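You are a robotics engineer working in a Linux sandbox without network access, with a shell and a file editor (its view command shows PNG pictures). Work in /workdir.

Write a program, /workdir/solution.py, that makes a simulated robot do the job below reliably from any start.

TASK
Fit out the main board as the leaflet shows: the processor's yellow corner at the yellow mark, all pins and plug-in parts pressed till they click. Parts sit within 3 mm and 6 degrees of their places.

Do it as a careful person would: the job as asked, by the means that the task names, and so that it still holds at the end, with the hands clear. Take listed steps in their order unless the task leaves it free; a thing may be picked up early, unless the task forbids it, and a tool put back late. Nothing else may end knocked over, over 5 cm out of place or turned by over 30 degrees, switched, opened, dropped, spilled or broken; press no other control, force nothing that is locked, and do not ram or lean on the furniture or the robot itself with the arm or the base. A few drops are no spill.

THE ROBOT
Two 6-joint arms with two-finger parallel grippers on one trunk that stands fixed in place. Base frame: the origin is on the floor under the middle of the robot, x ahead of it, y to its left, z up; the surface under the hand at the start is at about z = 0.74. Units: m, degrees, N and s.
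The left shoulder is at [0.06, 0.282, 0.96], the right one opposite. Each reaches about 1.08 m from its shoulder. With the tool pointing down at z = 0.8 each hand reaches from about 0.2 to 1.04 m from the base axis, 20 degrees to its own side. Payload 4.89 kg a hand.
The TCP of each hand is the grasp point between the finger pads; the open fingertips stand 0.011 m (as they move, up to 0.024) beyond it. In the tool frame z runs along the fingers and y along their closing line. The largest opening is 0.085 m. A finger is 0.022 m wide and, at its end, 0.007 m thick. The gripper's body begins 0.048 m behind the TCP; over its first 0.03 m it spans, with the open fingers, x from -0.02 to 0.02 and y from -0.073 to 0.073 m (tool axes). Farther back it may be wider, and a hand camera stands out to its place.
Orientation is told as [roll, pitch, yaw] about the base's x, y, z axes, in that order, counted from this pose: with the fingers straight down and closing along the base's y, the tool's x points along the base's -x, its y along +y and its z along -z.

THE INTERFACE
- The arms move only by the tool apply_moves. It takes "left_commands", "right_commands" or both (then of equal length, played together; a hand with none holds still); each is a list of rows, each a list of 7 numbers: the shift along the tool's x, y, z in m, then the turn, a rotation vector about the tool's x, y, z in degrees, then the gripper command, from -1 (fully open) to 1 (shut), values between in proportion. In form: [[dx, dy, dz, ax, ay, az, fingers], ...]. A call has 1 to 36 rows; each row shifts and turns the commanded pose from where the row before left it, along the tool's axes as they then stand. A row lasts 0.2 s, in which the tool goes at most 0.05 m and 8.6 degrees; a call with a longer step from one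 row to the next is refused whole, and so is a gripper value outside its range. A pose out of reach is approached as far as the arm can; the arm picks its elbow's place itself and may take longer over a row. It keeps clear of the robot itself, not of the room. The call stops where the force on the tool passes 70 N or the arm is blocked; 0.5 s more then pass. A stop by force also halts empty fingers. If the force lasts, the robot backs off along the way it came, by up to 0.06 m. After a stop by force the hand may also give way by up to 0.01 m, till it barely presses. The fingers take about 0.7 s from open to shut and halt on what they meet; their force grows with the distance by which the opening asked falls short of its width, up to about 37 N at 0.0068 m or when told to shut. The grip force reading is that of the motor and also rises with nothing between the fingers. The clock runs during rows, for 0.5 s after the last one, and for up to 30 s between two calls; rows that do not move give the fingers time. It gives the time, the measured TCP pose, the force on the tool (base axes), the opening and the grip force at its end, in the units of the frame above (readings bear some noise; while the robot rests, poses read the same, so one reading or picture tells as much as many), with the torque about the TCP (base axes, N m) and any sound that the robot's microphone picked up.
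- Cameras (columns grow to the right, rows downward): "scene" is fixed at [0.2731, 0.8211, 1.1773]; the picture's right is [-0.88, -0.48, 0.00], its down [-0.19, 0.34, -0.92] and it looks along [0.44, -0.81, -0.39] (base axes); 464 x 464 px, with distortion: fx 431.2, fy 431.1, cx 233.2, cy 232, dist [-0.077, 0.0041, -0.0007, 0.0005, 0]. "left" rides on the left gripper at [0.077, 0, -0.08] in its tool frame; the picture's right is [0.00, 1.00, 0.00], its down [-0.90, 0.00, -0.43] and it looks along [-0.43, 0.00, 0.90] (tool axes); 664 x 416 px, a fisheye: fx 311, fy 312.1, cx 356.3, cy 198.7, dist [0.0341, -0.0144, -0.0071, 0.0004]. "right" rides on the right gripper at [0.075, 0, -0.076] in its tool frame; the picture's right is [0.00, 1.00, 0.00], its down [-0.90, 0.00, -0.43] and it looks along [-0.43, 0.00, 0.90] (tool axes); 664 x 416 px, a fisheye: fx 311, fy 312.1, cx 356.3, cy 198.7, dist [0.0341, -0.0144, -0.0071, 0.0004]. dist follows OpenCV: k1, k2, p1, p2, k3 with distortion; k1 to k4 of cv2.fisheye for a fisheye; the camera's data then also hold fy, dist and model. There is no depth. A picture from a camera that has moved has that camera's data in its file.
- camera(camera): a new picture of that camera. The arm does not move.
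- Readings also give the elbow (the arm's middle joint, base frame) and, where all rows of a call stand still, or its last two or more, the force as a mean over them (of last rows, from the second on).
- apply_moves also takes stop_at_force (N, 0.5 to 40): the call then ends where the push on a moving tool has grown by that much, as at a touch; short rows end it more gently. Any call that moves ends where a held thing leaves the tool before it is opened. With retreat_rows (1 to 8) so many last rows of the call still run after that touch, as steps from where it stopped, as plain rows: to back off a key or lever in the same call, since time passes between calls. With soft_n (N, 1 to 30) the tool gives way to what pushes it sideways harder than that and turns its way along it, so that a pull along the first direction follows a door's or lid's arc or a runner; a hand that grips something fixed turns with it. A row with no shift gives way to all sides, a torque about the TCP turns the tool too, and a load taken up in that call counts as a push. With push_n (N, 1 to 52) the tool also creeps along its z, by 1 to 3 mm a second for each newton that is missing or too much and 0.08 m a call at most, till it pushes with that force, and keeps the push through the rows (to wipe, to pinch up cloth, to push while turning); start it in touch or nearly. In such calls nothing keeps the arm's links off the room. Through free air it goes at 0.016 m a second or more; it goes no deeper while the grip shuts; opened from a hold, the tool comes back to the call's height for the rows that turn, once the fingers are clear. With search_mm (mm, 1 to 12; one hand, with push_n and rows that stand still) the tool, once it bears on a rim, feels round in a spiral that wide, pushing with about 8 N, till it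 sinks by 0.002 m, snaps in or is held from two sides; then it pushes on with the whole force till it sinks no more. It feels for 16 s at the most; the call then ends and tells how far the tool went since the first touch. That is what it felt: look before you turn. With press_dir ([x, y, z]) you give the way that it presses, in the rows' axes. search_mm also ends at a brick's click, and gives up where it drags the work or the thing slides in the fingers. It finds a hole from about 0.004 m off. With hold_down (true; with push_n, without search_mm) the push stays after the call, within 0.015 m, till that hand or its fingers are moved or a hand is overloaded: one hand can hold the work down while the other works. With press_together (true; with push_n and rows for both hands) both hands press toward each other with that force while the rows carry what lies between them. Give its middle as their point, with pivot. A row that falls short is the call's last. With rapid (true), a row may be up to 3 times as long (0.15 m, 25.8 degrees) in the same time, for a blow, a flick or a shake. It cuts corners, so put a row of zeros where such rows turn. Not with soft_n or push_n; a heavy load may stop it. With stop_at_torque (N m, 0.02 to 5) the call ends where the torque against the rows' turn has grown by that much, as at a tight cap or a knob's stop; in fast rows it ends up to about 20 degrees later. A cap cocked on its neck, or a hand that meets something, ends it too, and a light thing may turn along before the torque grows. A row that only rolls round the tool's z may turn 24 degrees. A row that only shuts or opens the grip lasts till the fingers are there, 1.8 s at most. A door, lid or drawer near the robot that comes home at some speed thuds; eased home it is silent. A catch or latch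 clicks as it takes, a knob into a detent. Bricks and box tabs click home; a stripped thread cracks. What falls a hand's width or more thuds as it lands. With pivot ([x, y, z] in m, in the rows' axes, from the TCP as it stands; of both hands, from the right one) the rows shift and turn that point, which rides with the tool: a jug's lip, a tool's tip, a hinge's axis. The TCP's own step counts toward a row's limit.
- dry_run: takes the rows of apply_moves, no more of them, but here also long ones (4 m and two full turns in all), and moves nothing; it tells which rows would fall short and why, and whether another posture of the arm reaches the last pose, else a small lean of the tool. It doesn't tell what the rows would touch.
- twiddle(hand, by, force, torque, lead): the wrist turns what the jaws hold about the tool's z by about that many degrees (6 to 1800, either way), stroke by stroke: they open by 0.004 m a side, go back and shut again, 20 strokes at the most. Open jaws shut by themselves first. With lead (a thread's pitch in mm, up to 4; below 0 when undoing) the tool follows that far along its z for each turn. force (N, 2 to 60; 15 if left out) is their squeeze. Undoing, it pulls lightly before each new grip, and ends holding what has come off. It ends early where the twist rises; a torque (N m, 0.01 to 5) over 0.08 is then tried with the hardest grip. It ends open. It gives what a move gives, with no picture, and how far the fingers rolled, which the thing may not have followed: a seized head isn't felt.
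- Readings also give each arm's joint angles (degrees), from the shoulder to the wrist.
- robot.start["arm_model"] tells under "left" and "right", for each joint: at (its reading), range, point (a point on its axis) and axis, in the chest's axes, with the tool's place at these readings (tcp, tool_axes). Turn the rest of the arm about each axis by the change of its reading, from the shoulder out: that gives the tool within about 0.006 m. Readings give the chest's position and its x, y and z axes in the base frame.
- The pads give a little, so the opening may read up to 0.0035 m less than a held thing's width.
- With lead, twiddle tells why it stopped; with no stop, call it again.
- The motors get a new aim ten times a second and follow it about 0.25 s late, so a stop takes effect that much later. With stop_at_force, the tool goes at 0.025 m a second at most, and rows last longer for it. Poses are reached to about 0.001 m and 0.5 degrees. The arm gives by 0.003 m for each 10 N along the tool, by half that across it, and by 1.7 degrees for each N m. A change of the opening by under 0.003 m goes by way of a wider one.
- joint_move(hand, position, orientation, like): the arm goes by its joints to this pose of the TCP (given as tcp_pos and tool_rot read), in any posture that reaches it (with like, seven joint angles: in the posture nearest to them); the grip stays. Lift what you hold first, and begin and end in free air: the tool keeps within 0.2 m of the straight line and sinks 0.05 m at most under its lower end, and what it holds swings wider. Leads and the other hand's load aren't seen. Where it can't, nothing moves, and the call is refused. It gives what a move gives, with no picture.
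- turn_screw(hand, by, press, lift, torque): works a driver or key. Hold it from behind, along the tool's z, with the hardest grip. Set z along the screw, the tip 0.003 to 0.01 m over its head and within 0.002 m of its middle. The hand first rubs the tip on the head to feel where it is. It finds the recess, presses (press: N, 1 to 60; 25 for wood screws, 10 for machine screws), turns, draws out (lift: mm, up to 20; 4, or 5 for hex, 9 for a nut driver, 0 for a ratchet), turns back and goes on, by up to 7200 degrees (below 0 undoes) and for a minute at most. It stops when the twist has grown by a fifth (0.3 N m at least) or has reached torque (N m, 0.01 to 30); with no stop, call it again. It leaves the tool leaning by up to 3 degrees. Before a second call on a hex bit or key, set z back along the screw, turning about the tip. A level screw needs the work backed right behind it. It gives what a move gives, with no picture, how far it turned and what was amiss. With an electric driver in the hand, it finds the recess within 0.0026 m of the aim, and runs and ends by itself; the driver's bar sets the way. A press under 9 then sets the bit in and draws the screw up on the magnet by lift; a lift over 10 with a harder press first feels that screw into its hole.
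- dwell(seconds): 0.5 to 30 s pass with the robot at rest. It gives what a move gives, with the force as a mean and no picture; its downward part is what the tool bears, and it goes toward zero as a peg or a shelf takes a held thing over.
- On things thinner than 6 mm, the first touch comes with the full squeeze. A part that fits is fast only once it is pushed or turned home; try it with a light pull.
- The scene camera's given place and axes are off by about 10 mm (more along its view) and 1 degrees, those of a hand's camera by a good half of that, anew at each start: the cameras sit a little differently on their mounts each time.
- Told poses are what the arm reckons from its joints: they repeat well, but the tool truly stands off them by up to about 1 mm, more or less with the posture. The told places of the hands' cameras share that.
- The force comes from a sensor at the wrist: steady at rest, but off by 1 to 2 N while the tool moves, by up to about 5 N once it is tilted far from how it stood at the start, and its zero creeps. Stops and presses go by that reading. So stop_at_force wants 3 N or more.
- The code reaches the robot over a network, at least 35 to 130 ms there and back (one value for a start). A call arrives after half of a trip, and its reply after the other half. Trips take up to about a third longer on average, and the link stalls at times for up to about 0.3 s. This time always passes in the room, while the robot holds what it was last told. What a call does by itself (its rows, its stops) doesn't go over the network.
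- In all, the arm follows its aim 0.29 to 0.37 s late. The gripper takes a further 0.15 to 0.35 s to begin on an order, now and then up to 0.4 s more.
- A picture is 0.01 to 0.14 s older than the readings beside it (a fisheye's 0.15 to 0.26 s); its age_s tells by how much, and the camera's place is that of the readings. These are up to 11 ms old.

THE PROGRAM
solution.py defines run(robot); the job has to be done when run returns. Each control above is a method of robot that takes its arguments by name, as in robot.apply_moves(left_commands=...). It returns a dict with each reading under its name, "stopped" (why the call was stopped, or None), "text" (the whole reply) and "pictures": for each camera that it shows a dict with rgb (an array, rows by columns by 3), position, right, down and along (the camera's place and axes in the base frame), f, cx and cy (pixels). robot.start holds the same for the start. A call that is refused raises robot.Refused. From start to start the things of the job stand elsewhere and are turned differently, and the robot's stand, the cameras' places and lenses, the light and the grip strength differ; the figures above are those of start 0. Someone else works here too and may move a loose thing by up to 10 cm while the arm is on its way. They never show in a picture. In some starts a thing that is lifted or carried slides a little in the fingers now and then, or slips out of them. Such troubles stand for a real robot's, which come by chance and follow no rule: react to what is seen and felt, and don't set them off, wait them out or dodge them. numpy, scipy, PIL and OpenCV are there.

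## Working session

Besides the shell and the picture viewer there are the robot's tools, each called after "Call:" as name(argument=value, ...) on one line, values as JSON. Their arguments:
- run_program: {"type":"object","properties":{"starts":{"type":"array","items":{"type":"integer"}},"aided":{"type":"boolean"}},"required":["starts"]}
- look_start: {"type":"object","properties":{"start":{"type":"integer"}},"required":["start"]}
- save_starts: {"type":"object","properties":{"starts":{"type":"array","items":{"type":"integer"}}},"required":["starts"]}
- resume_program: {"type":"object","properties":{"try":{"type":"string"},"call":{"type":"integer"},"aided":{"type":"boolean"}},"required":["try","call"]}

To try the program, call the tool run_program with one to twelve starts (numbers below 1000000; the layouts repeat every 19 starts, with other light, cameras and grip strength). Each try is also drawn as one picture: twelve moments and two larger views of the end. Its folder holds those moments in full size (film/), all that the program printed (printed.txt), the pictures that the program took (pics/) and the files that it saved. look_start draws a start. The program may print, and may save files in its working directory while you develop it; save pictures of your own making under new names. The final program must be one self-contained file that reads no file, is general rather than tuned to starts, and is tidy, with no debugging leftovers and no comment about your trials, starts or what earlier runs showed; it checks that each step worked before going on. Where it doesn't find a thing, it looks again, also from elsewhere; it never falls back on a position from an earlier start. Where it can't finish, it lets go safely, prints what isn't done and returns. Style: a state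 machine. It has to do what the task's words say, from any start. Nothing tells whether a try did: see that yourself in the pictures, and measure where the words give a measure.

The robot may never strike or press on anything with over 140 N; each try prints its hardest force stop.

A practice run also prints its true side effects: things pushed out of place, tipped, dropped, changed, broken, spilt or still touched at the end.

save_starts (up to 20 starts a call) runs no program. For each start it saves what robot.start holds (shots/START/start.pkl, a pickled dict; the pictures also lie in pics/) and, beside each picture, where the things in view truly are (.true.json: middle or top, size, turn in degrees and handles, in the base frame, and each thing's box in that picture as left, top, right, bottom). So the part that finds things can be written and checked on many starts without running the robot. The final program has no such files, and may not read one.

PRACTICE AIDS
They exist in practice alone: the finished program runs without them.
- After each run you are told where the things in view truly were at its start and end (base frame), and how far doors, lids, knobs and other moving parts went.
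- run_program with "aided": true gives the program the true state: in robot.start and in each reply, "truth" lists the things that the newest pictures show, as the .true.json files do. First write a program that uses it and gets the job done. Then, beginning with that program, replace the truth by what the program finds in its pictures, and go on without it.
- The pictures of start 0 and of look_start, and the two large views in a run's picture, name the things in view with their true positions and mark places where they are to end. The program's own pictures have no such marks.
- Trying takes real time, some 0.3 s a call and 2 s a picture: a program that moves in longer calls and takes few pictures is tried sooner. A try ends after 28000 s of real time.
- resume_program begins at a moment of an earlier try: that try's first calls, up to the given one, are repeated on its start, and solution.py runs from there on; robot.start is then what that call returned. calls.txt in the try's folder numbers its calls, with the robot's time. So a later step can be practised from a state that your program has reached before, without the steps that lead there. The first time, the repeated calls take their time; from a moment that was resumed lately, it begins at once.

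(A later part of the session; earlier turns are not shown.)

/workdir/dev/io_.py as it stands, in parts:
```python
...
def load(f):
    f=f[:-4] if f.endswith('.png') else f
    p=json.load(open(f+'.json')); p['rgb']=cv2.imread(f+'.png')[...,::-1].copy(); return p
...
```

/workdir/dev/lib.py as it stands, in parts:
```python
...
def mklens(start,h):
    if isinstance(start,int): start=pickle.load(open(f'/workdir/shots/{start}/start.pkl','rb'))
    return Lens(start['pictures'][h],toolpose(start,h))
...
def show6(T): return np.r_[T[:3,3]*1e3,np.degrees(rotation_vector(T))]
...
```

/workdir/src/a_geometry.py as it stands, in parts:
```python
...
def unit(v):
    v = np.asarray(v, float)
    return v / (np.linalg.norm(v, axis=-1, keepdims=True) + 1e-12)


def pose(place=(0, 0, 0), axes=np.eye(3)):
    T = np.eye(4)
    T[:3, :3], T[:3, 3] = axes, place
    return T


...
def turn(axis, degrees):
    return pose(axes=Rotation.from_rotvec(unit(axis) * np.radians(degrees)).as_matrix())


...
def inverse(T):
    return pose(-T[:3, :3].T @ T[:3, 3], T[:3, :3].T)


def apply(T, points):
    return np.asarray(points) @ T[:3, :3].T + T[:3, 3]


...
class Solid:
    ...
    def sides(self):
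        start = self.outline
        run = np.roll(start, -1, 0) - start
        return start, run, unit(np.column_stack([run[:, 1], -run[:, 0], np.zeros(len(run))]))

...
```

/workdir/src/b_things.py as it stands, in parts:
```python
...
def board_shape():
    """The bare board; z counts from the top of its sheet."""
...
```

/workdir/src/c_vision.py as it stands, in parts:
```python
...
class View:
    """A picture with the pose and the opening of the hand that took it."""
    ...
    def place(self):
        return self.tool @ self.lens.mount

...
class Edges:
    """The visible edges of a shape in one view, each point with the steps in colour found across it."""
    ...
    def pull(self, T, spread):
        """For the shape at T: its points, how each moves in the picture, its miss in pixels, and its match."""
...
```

View /workdir/v/m.png

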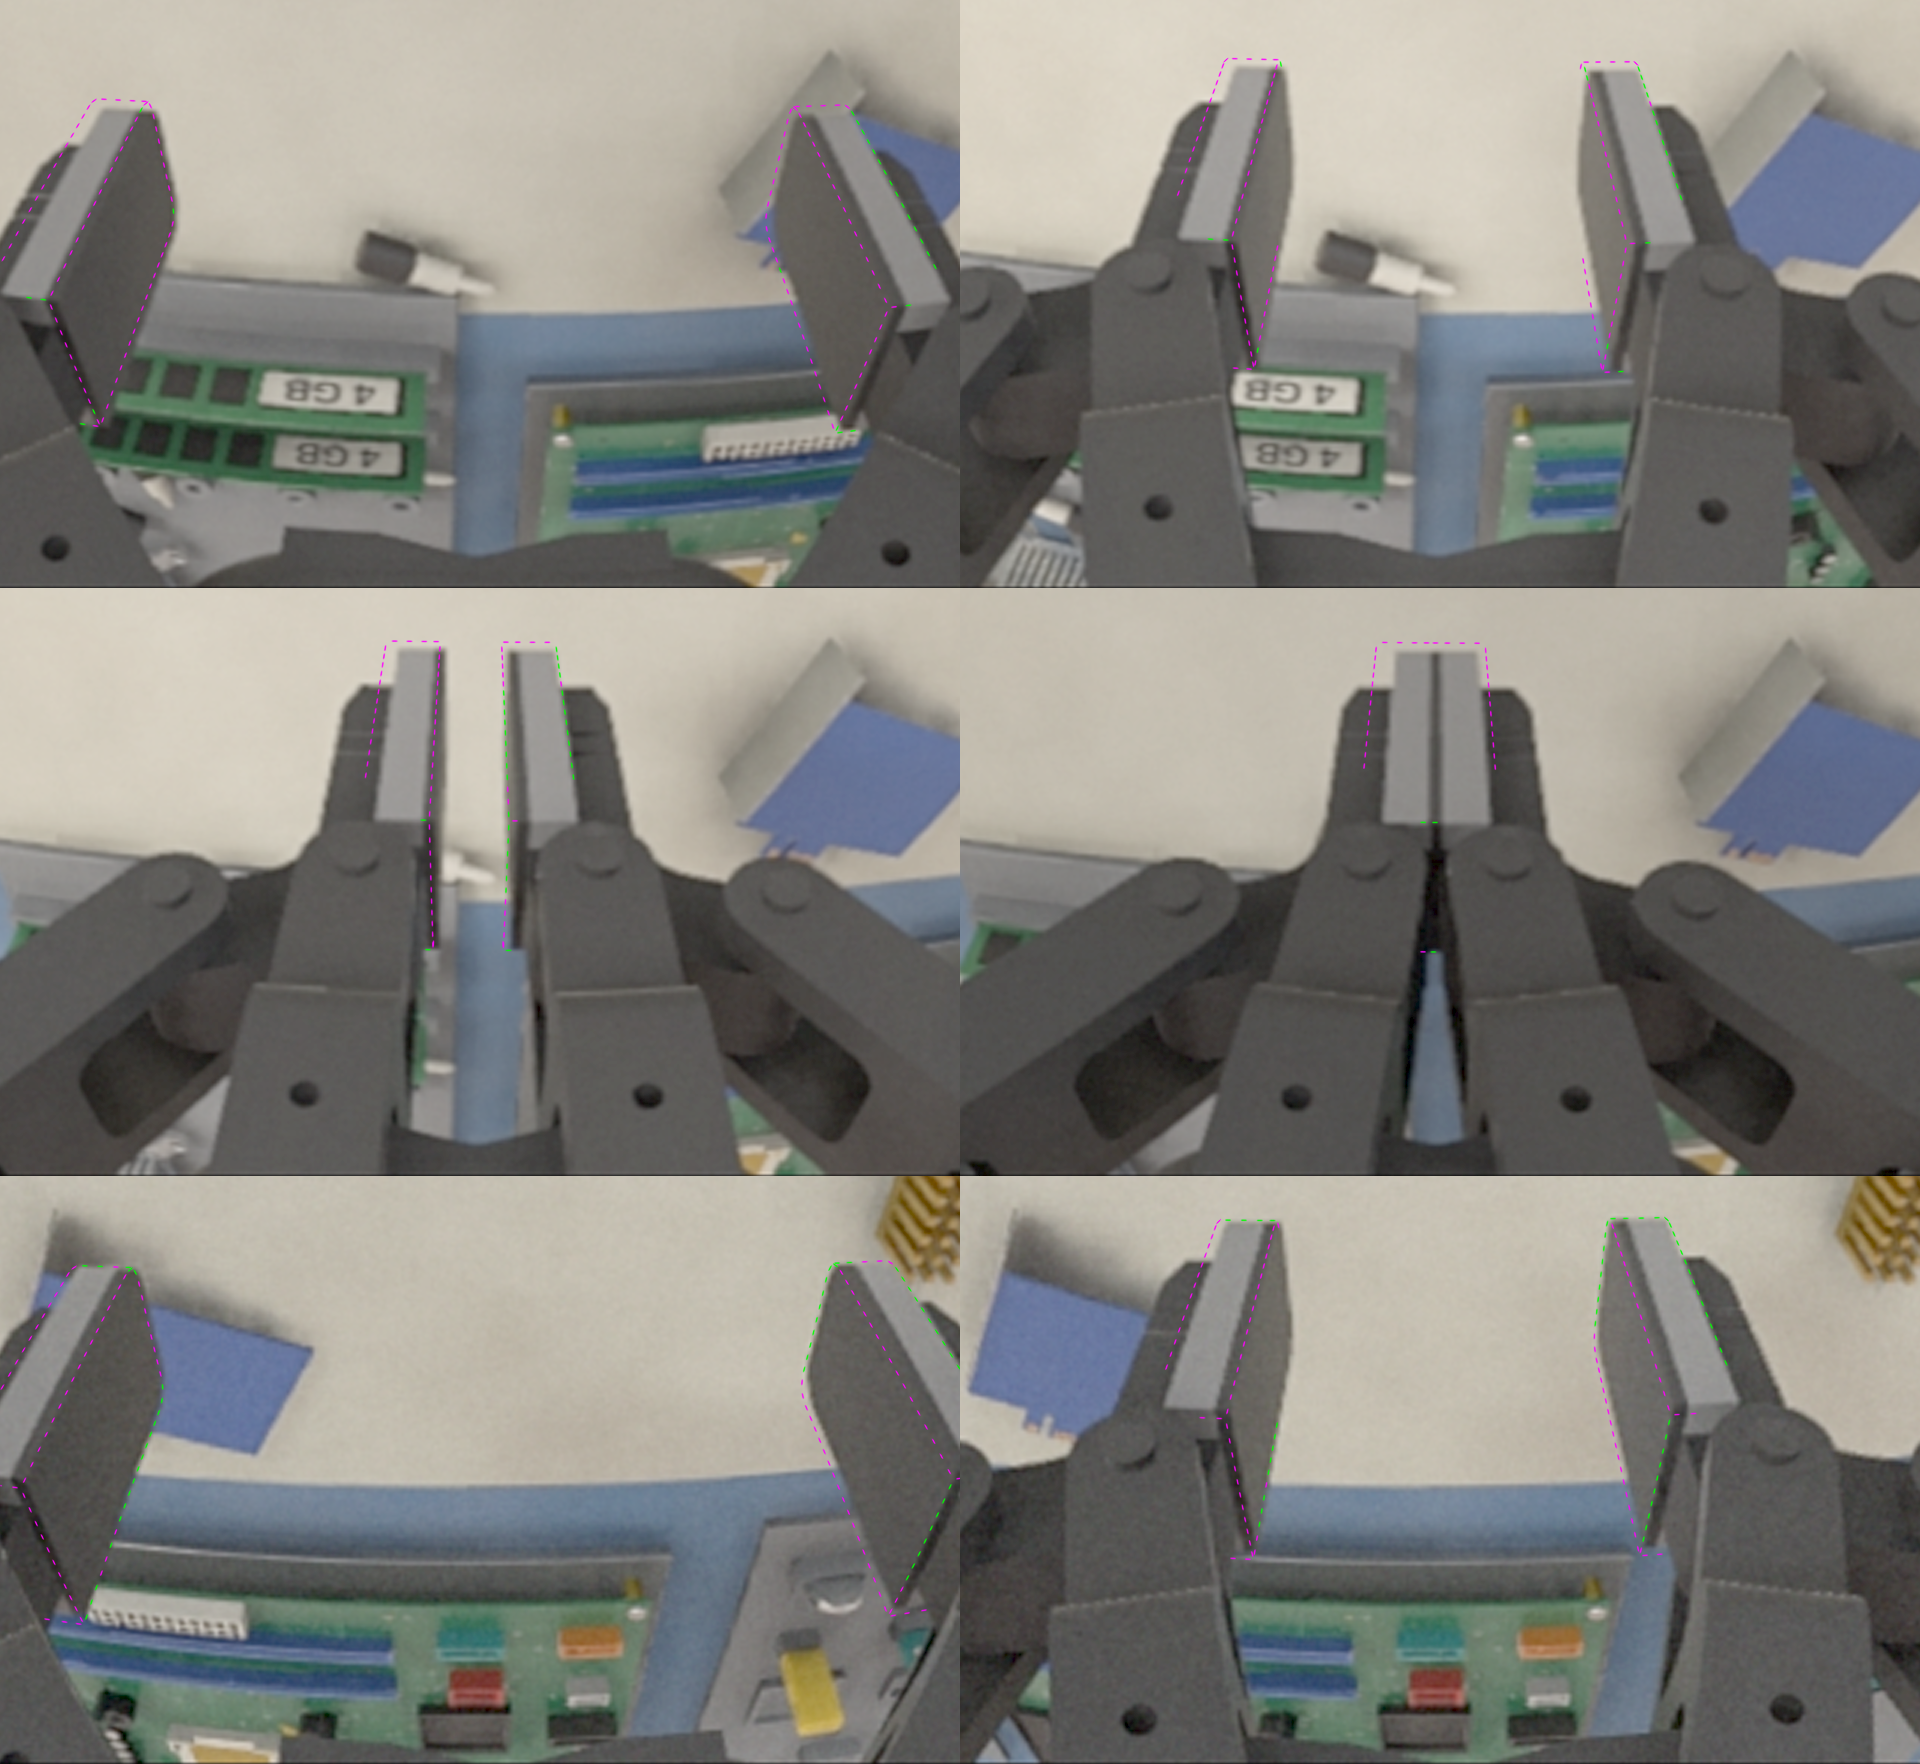

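View /workdir/v/m2.png

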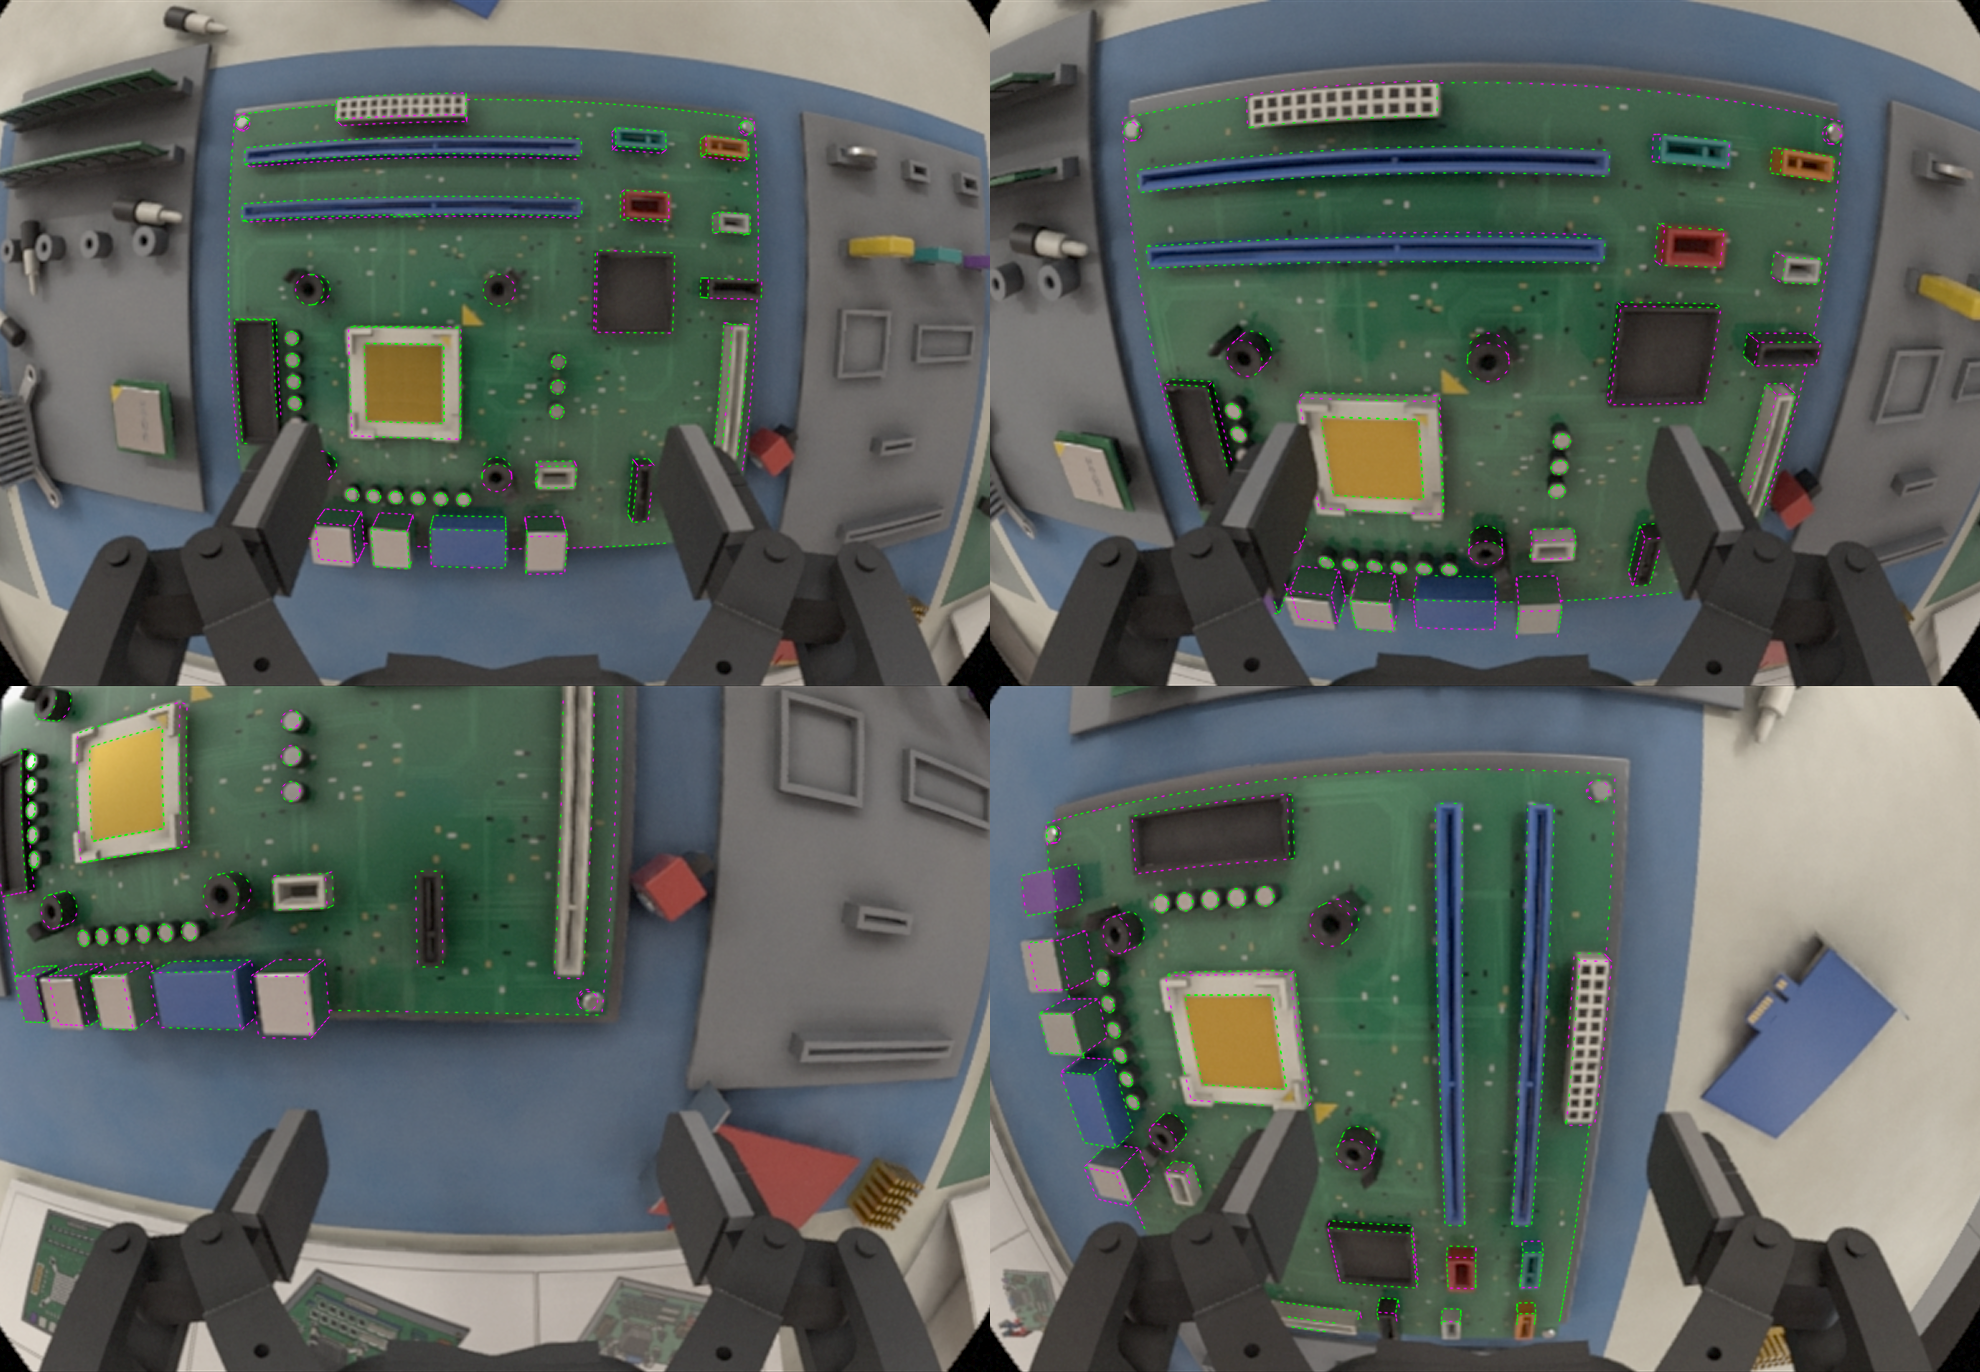

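```bash
cd /workdir; cat >> dev/lib.py <<'EOF'
def baviews(run,start):
    sys.path.insert(0,'/workdir/dev'); import base
    fs,cc,_=pickle.load(open(f'/workdir/runs/{run}/ba.pkl','rb')); lens={h:mklens(start,h) for h in('left','right')}; V=[]
    for f,c in zip(fs,cc):
        if '000_' in f: continue
        h='left' if 'left' in f else 'right'; p=json.load(open('/workdir/'+f[:-4]+'.json')); p['rgb']=c.rgb
        v=View(p,lens[h],0.0853); v.tool=pose(c.p,c.R)@inverse(lens[h].mount); v.hand=h; v.name=f[-13:]; V.append(v)
    return V,lens
def facefit(shape,obs,reach=3,only=None,prior=1.5,quiet=False):
    """obs: list of (view,T,around). prints face positions of each solid."""
    data={}
    for v,T,around in obs:
        e=Edges(v,shape,T,[a for a in list(around)+v.hands if a[0] is not shape],reach)
        pts,slope,_,_=e.pull(T,1); slope=slope@T[:3,:3]
        done=np.zeros(len(pts),bool)
        for k,s in list(enumerate(shape.solids))[::-1]:
            if not s.sharp: continue
            q=apply(inverse(s.place),e.points); g=slope@s.place[:3,:3]; tol=2e-5
            inz=(q[:,2]>s.span[0]-tol)&(q[:,2]<s.span[1]+tol)
            cols=[(np.abs(q[:,2]-z)<tol)*g[:,2] for z in s.span]
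            if s.radius:
                d=q[:,:2]-s.outline.mean(0); on=inz&(np.abs(np.linalg.norm(d,axis=1)-s.radius)<tol)
                cols+=[g[:,0],g[:,1],np.sum(unit(d)*g[:,:2],1)/2]
            else:
                st,run,out=s.sides(); D=q[:,:2]@out[:,:2].T-np.sum(out[:,:2]*st,1); on=inz&(np.abs(D.max(1))<tol)
                cols+=[(np.abs(D[:,j])<tol)*(g@out[j]) for j in range(len(out))]
            on&=~done; done|=on
            if on.any(): data.setdefault(k,[]).append((np.array(cols).T[on]*MM,e.steps[on],e.trust[on],e.weight[on]))
    res={}
    for k in sorted(data):
        if only is not None and k not in only: continue
        s=shape.solids[k]; J,S,Tr,W=[np.concatenate(c) for c in zip(*data[k])]; x=np.zeros(J.shape[1])
        for sp in list(np.geomspace(reach/2,0.5,8))+[0.5]*3:
            miss=S-(J@x)[:,None]; m=Tr*np.exp(-.5*(miss/sp)**2); r=(miss*m**2).sum(1)/((m**2).sum(1)+1e-12); w=W*m.max(1)/(m.max(1)+.3)/sp**2*0.1
            A=J.T@(J*w[:,None])+np.eye(len(x))/prior**2; x+=np.linalg.solve(A,J.T@(w*r)-x/prior**2)
        sd=np.sqrt(np.diag(np.linalg.inv(A))); f=lambda a,d:('%.2f'%a if d<0.12 else '%.1f?'%a if d<0.5 else '(%.1f)'%a)
        o=s.place[:3,3]*1e3; ax=s.place[:3,:3]; nm=lambda n:'xyz'[np.abs(n).argmax()]
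        def val(n,off): # n: world dir, off: along n
            sg=np.sign(n[np.abs(n).argmax()]); return sg*(off+n@o)
        txt=nm(ax[:,2])+'[%s %s]'%tuple(f(val(ax[:,2],s.span[i]*1e3+x[i]),sd[i]) for i in (0,1))
        if s.radius:
            c=s.outline.mean(0)*1e3; txt+=' c %s %s d %s'%(f(val(ax[:,0],c[0]+x[2]),sd[2]),f(val(ax[:,1],c[1]+x[3]),sd[3]),f(2e3*s.radius+x[4],sd[4]))
        else:
            st,run,out=s.sides(); vs=[]
            for j in range(len(out)):
                n=ax@out[j]; vs.append((nm(n) if np.abs(n).max()>.999 else '/',val(n,out[j,:2]@st[j]*1e3+x[2+j]) if np.abs(n).max()>.999 else x[2+j],sd[2+j]))
            for a in 'xyz/':
                u=sorted((b,c) for n,b,c in vs if n==a)
                if u: txt+=' %s[%s]'%(a,' '.join(f(*t) for t in u))+('c%.2f w%.2f'%((u[0][0]+u[1][0])/2,u[1][0]-u[0][0]) if len(u)==2 and a!='/' else '')
        if not quiet: print(k,s.colour,txt,'m%.2f'%np.average(m.max(1),weights=W))
        res[k]=x
    return res
EOF
cat > /tmp/t.py <<'EOF'
exec(open('/workdir/dev/lib.py').read())
B=board_shape(); obs=[]
for run,s in (('005_start6',6),('005_start9',9)):
    V,lens=baviews(run,s); V=V[:24]+V[31:55]
    T=pose([0.62,0.04,0.7596])@turn(Z,-90)
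    T,sc=fit(B,T,V,(3,3,0.001,.001,.001,1),reaches=(3,2)); print(show6(T),sc)
    obs+=[(v,T,[]) for v in V]
facefit(B,obs,5)
EOF
python3 /tmp/t.py
```

```text
[620.    39.92 759.6    0.     0.   -90.01] 0.4544767563013937
[619.95  39.71 759.6    0.    -0.   -90.01] 0.3958183226645744
1 green z[-1.4? 0.22] x[-115.54 113.52]c-1.01 w229.06 y[-95.52 95.62]c0.05 w191.14 m0.41
2 silver z[1.5? 1.9?] c -110.74 -91.10 d 5.2? m0.47
3 silver z[1.7? 2.0?] c -110.93 90.88 d 5.3? m0.43
4 silver z[1.9? 1.9?] c 108.97 -91.01 d 5.22 m0.56
5 silver z[1.7? 2.1?] c 109.04 90.7? d 5.3? m0.48
7 silver z[7.3? 7.37] c 11.09 67.97 d 5.43 m0.69
9 silver z[7.3? 7.40] c 20.59 67.95 d 5.43 m0.69
11 silver z[7.3? 7.41] c 30.08 67.94 d 5.39 m0.68
13 silver z[7.3? 7.39] c 39.59 67.95 d 5.38 m0.68
15 silver z[7.3? 7.39] c 49.07 67.93 d 5.37 m0.68
17 silver z[7.3? 7.37] c 58.56 67.94 d 5.34 m0.66
19 silver z[7.2? 7.30] c 81.09 1.99 d 5.36 m0.67
21 silver z[7.2? 7.33] c 81.08 10.96 d 5.41 m0.67
23 silver z[7.2? 7.34] c 81.06 19.95 d 5.41 m0.66
25 silver z[7.3? 7.37] c 81.06 28.95 d 5.40 m0.67
27 silver z[7.3? 7.37] c 81.08 37.92 d 5.39 m0.66
29 silver z[7.2? 7.25] c -25.91 9.95 d 5.30 m0.70
31 silver z[7.2? 7.28] c -25.92 19.95 d 5.29 m0.70
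33 silver z[7.2? 7.27] c -25.92 29.93 d 5.27 m0.70
34 silver z[0.9? 16.24] x[-30.90 -15.02]c-22.96 w15.88 y[78.95 96.90]c87.93 w17.94 m0.35
35 blue z[0.70 13.17] x[-6.85 24.01]c8.58 w30.86 y[78.97 96.83]c87.90 w17.87 m0.46
36 silver z[0.8? 16.27] x[33.05 48.95]c41.00 w15.91 y[78.81 96.86]c87.84 w18.05 m0.37
37 silver z[1.1? 18.07] x[57.06 75.00]c66.03 w17.94 y[78.86 96.94]c87.90 w18.08 m0.30
38 purple z[0.7? 14.20] x[83.13 96.92]c90.02 w13.79 y[78.98 96.79]c87.88 w17.80 m0.47
39 white z[0.55 8.08] x[11.12 63.15]c37.14 w52.03 y[-94.15 -85.36]c-89.76 w8.79 m0.48
40 white z[0.66 5.07] x[12.89 57.24]c35.06 w44.35 y[-2.33 42.23]c19.95 w44.56 m0.45
41 gold z[5.22 5.23] x[19.15 50.97]c35.06 w31.82 y[4.09 35.92]c20.00 w31.83 m0.71
42 black z[0.3? 9.7?] c -2.43 -17.55 d 12.10 m0.38
43 black z[0.5? 9.8?] c -2.44 57.49 d 12.09 m0.32
44 black z[0.5? 9.6?] c 72.54 -17.50 d 12.08 m0.38
45 black z[0.5? 9.7?] c 72.52 57.44 d 11.96 m0.32
46 black z[0.38 4.65] x[90.64 109.30]c99.97 w18.66 y[-5.34 49.62]c22.14 w54.96 m0.36
47 black z[0.41 4.93] x[-73.45 -40.47]c-56.96 w32.98 y[-33.38 -0.58]c-16.98 w32.80 m0.43
48 white z[0.45 8.46] x[-34.54 -19.33]c-26.93 w15.21 y[53.43 62.54]c57.98 w9.11 m0.59
50 red z[0.5? 8.39] x[-69.99 -51.83]c-60.91 w18.16 y[-57.34 -46.86]c-52.10 w10.48 m0.59
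52 black z[0.4? 10.49] x[-111.36 -86.50]c-98.93 w24.86 y[-24.09 -15.99]c-20.04 w8.10 m0.38
54 silver z[0.5? 7.8?] x[-105.76 -92.03]c-98.90 w13.74 y[-50.86 -43.38]c-47.12 w7.49 m0.54
56 orange z[0.5? 7.33] x[-106.50 -87.20]c-96.85 w19.30 y[-82.88 -75.31]c-79.10 w7.57 m0.62
58 teal z[0.4? 7.32] x[-69.48 -48.31]c-58.90 w21.17 y[-82.82 -75.36]c-79.09 w7.46 m0.42
60 blue z[0.59 6.24] x[-34.11 104.31]c35.10 w138.42 y[-53.36 -46.75]c-50.06 w6.61 m0.51
62 blue z[0.43 6.29] x[-34.10 104.30]c35.10 w138.39 y[-77.30 -70.72]c-74.01 w6.58 m0.53
64 white z[0.49 9.50] x[-105.34 -98.59]c-101.96 w6.75 y[-4.65 80.53]c37.94 w85.18 m0.62
66 black z[0.48 9.04] x[-67.14 -60.84]c-63.99 w6.30 y[53.06 78.98]c66.02 w25.92 m0.47
```

```bash
cd /workdir; ls -la . src dev runs v | head -150; wc -l src/* dev/*.py
```

```text
.:
total 44
drwxr-xr-x  9 agent agent 4096 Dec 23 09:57 .
drwxr-xr-x 22 root  root  4096 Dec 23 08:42 ..
drwxr-xr-x  2 agent agent 4096 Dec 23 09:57 dev
drwxr-xr-x  2 agent agent 4096 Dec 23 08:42 pics
drwxr-xr-x  8 agent agent 4096 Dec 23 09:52 runs
drwxr-xr-x 21 agent agent 4096 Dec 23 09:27 shots
-rw-r--r--  1 agent agent 5367 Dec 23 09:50 solution.py
drwxr-xr-x  2 agent agent 4096 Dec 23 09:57 src
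drwxr-xr-x  3 agent agent 4096 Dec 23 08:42 start0
drwxr-xr-x  2 agent agent 4096 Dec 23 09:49 v

dev:
total 40
drwxr-xr-x 2 agent agent 4096 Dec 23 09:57 .
drwxr-xr-x 9 agent agent 4096 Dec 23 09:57 ..
-rw-r--r-- 1 agent agent 4927 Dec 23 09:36 ba.py
-rw-r--r-- 1 agent agent 2914 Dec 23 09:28 base.py
-rw-r--r-- 1 agent agent  569 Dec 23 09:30 io_.py
-rw-r--r-- 1 agent agent 5598 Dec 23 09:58 lib.py
-rw-r--r-- 1 agent agent 1439 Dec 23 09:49 ortho.py
-rw-r--r-- 1 agent agent  252 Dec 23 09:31 truth.py

runs:
total 32
drwxr-xr-x 8 agent agent 4096 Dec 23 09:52 .
drwxr-xr-x 9 agent agent 4096 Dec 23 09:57 ..
drwxr-xr-x 3 agent agent 4096 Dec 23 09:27 002_start1
drwxr-xr-x 4 agent agent 4096 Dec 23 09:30 003_start0
drwxr-xr-x 4 agent agent 4096 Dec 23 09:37 004_start0
drwxr-xr-x 4 agent agent 4096 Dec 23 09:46 005_start6
drwxr-xr-x 4 agent agent 4096 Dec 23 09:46 005_start9
drwxr-xr-x 4 agent agent 4096 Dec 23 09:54 006_start6

src:
total 40
drwxr-xr-x 2 agent agent  4096 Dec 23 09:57 .
drwxr-xr-x 9 agent agent  4096 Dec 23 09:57 ..
-rw-r--r-- 1 agent agent 11836 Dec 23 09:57 a_geometry.py
-rw-r--r-- 1 agent agent  4353 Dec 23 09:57 b_things.py
-rw-r--r-- 1 agent agent  8933 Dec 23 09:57 c_vision.py

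v:
total 28140
drwxr-xr-x 2 agent agent    4096 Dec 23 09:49 .
drwxr-xr-x 9 agent agent    4096 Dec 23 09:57 ..
-rw-r--r-- 1 agent agent 1159512 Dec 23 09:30 l0.png
-rw-r--r-- 1 agent agent 1656900 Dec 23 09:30 l1.png
-rw-r--r-- 1 agent agent 1966237 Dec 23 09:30 l2.png
-rw-r--r-- 1 agent agent 1837215 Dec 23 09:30 l3.png
-rw-r--r-- 1 agent agent 3116812 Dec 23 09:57 m.png
-rw-r--r-- 1 agent agent 3325198 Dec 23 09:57 m2.png
-rw-r--r-- 1 agent agent 4474560 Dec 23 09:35 m3.png
-rw-r--r-- 1 agent agent 4405452 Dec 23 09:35 m4.png
-rw-r--r-- 1 agent agent     571 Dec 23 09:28 mont.py
-rw-r--r-- 1 agent agent 2099022 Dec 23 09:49 o.png
-rw-r--r-- 1 agent agent 1655138 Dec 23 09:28 s0_left.png
-rw-r--r-- 1 agent agent 1617734 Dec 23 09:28 s0_right.png
-rw-r--r-- 1 agent agent 1465767 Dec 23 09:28 s0_scene.png
  274 src/a_geometry.py
   77 src/b_things.py
  183 src/c_vision.py
   83 dev/ba.py
   55 dev/base.py
   11 dev/io_.py
   85 dev/lib.py
   23 dev/ortho.py
    7 dev/truth.py
  798 total
```

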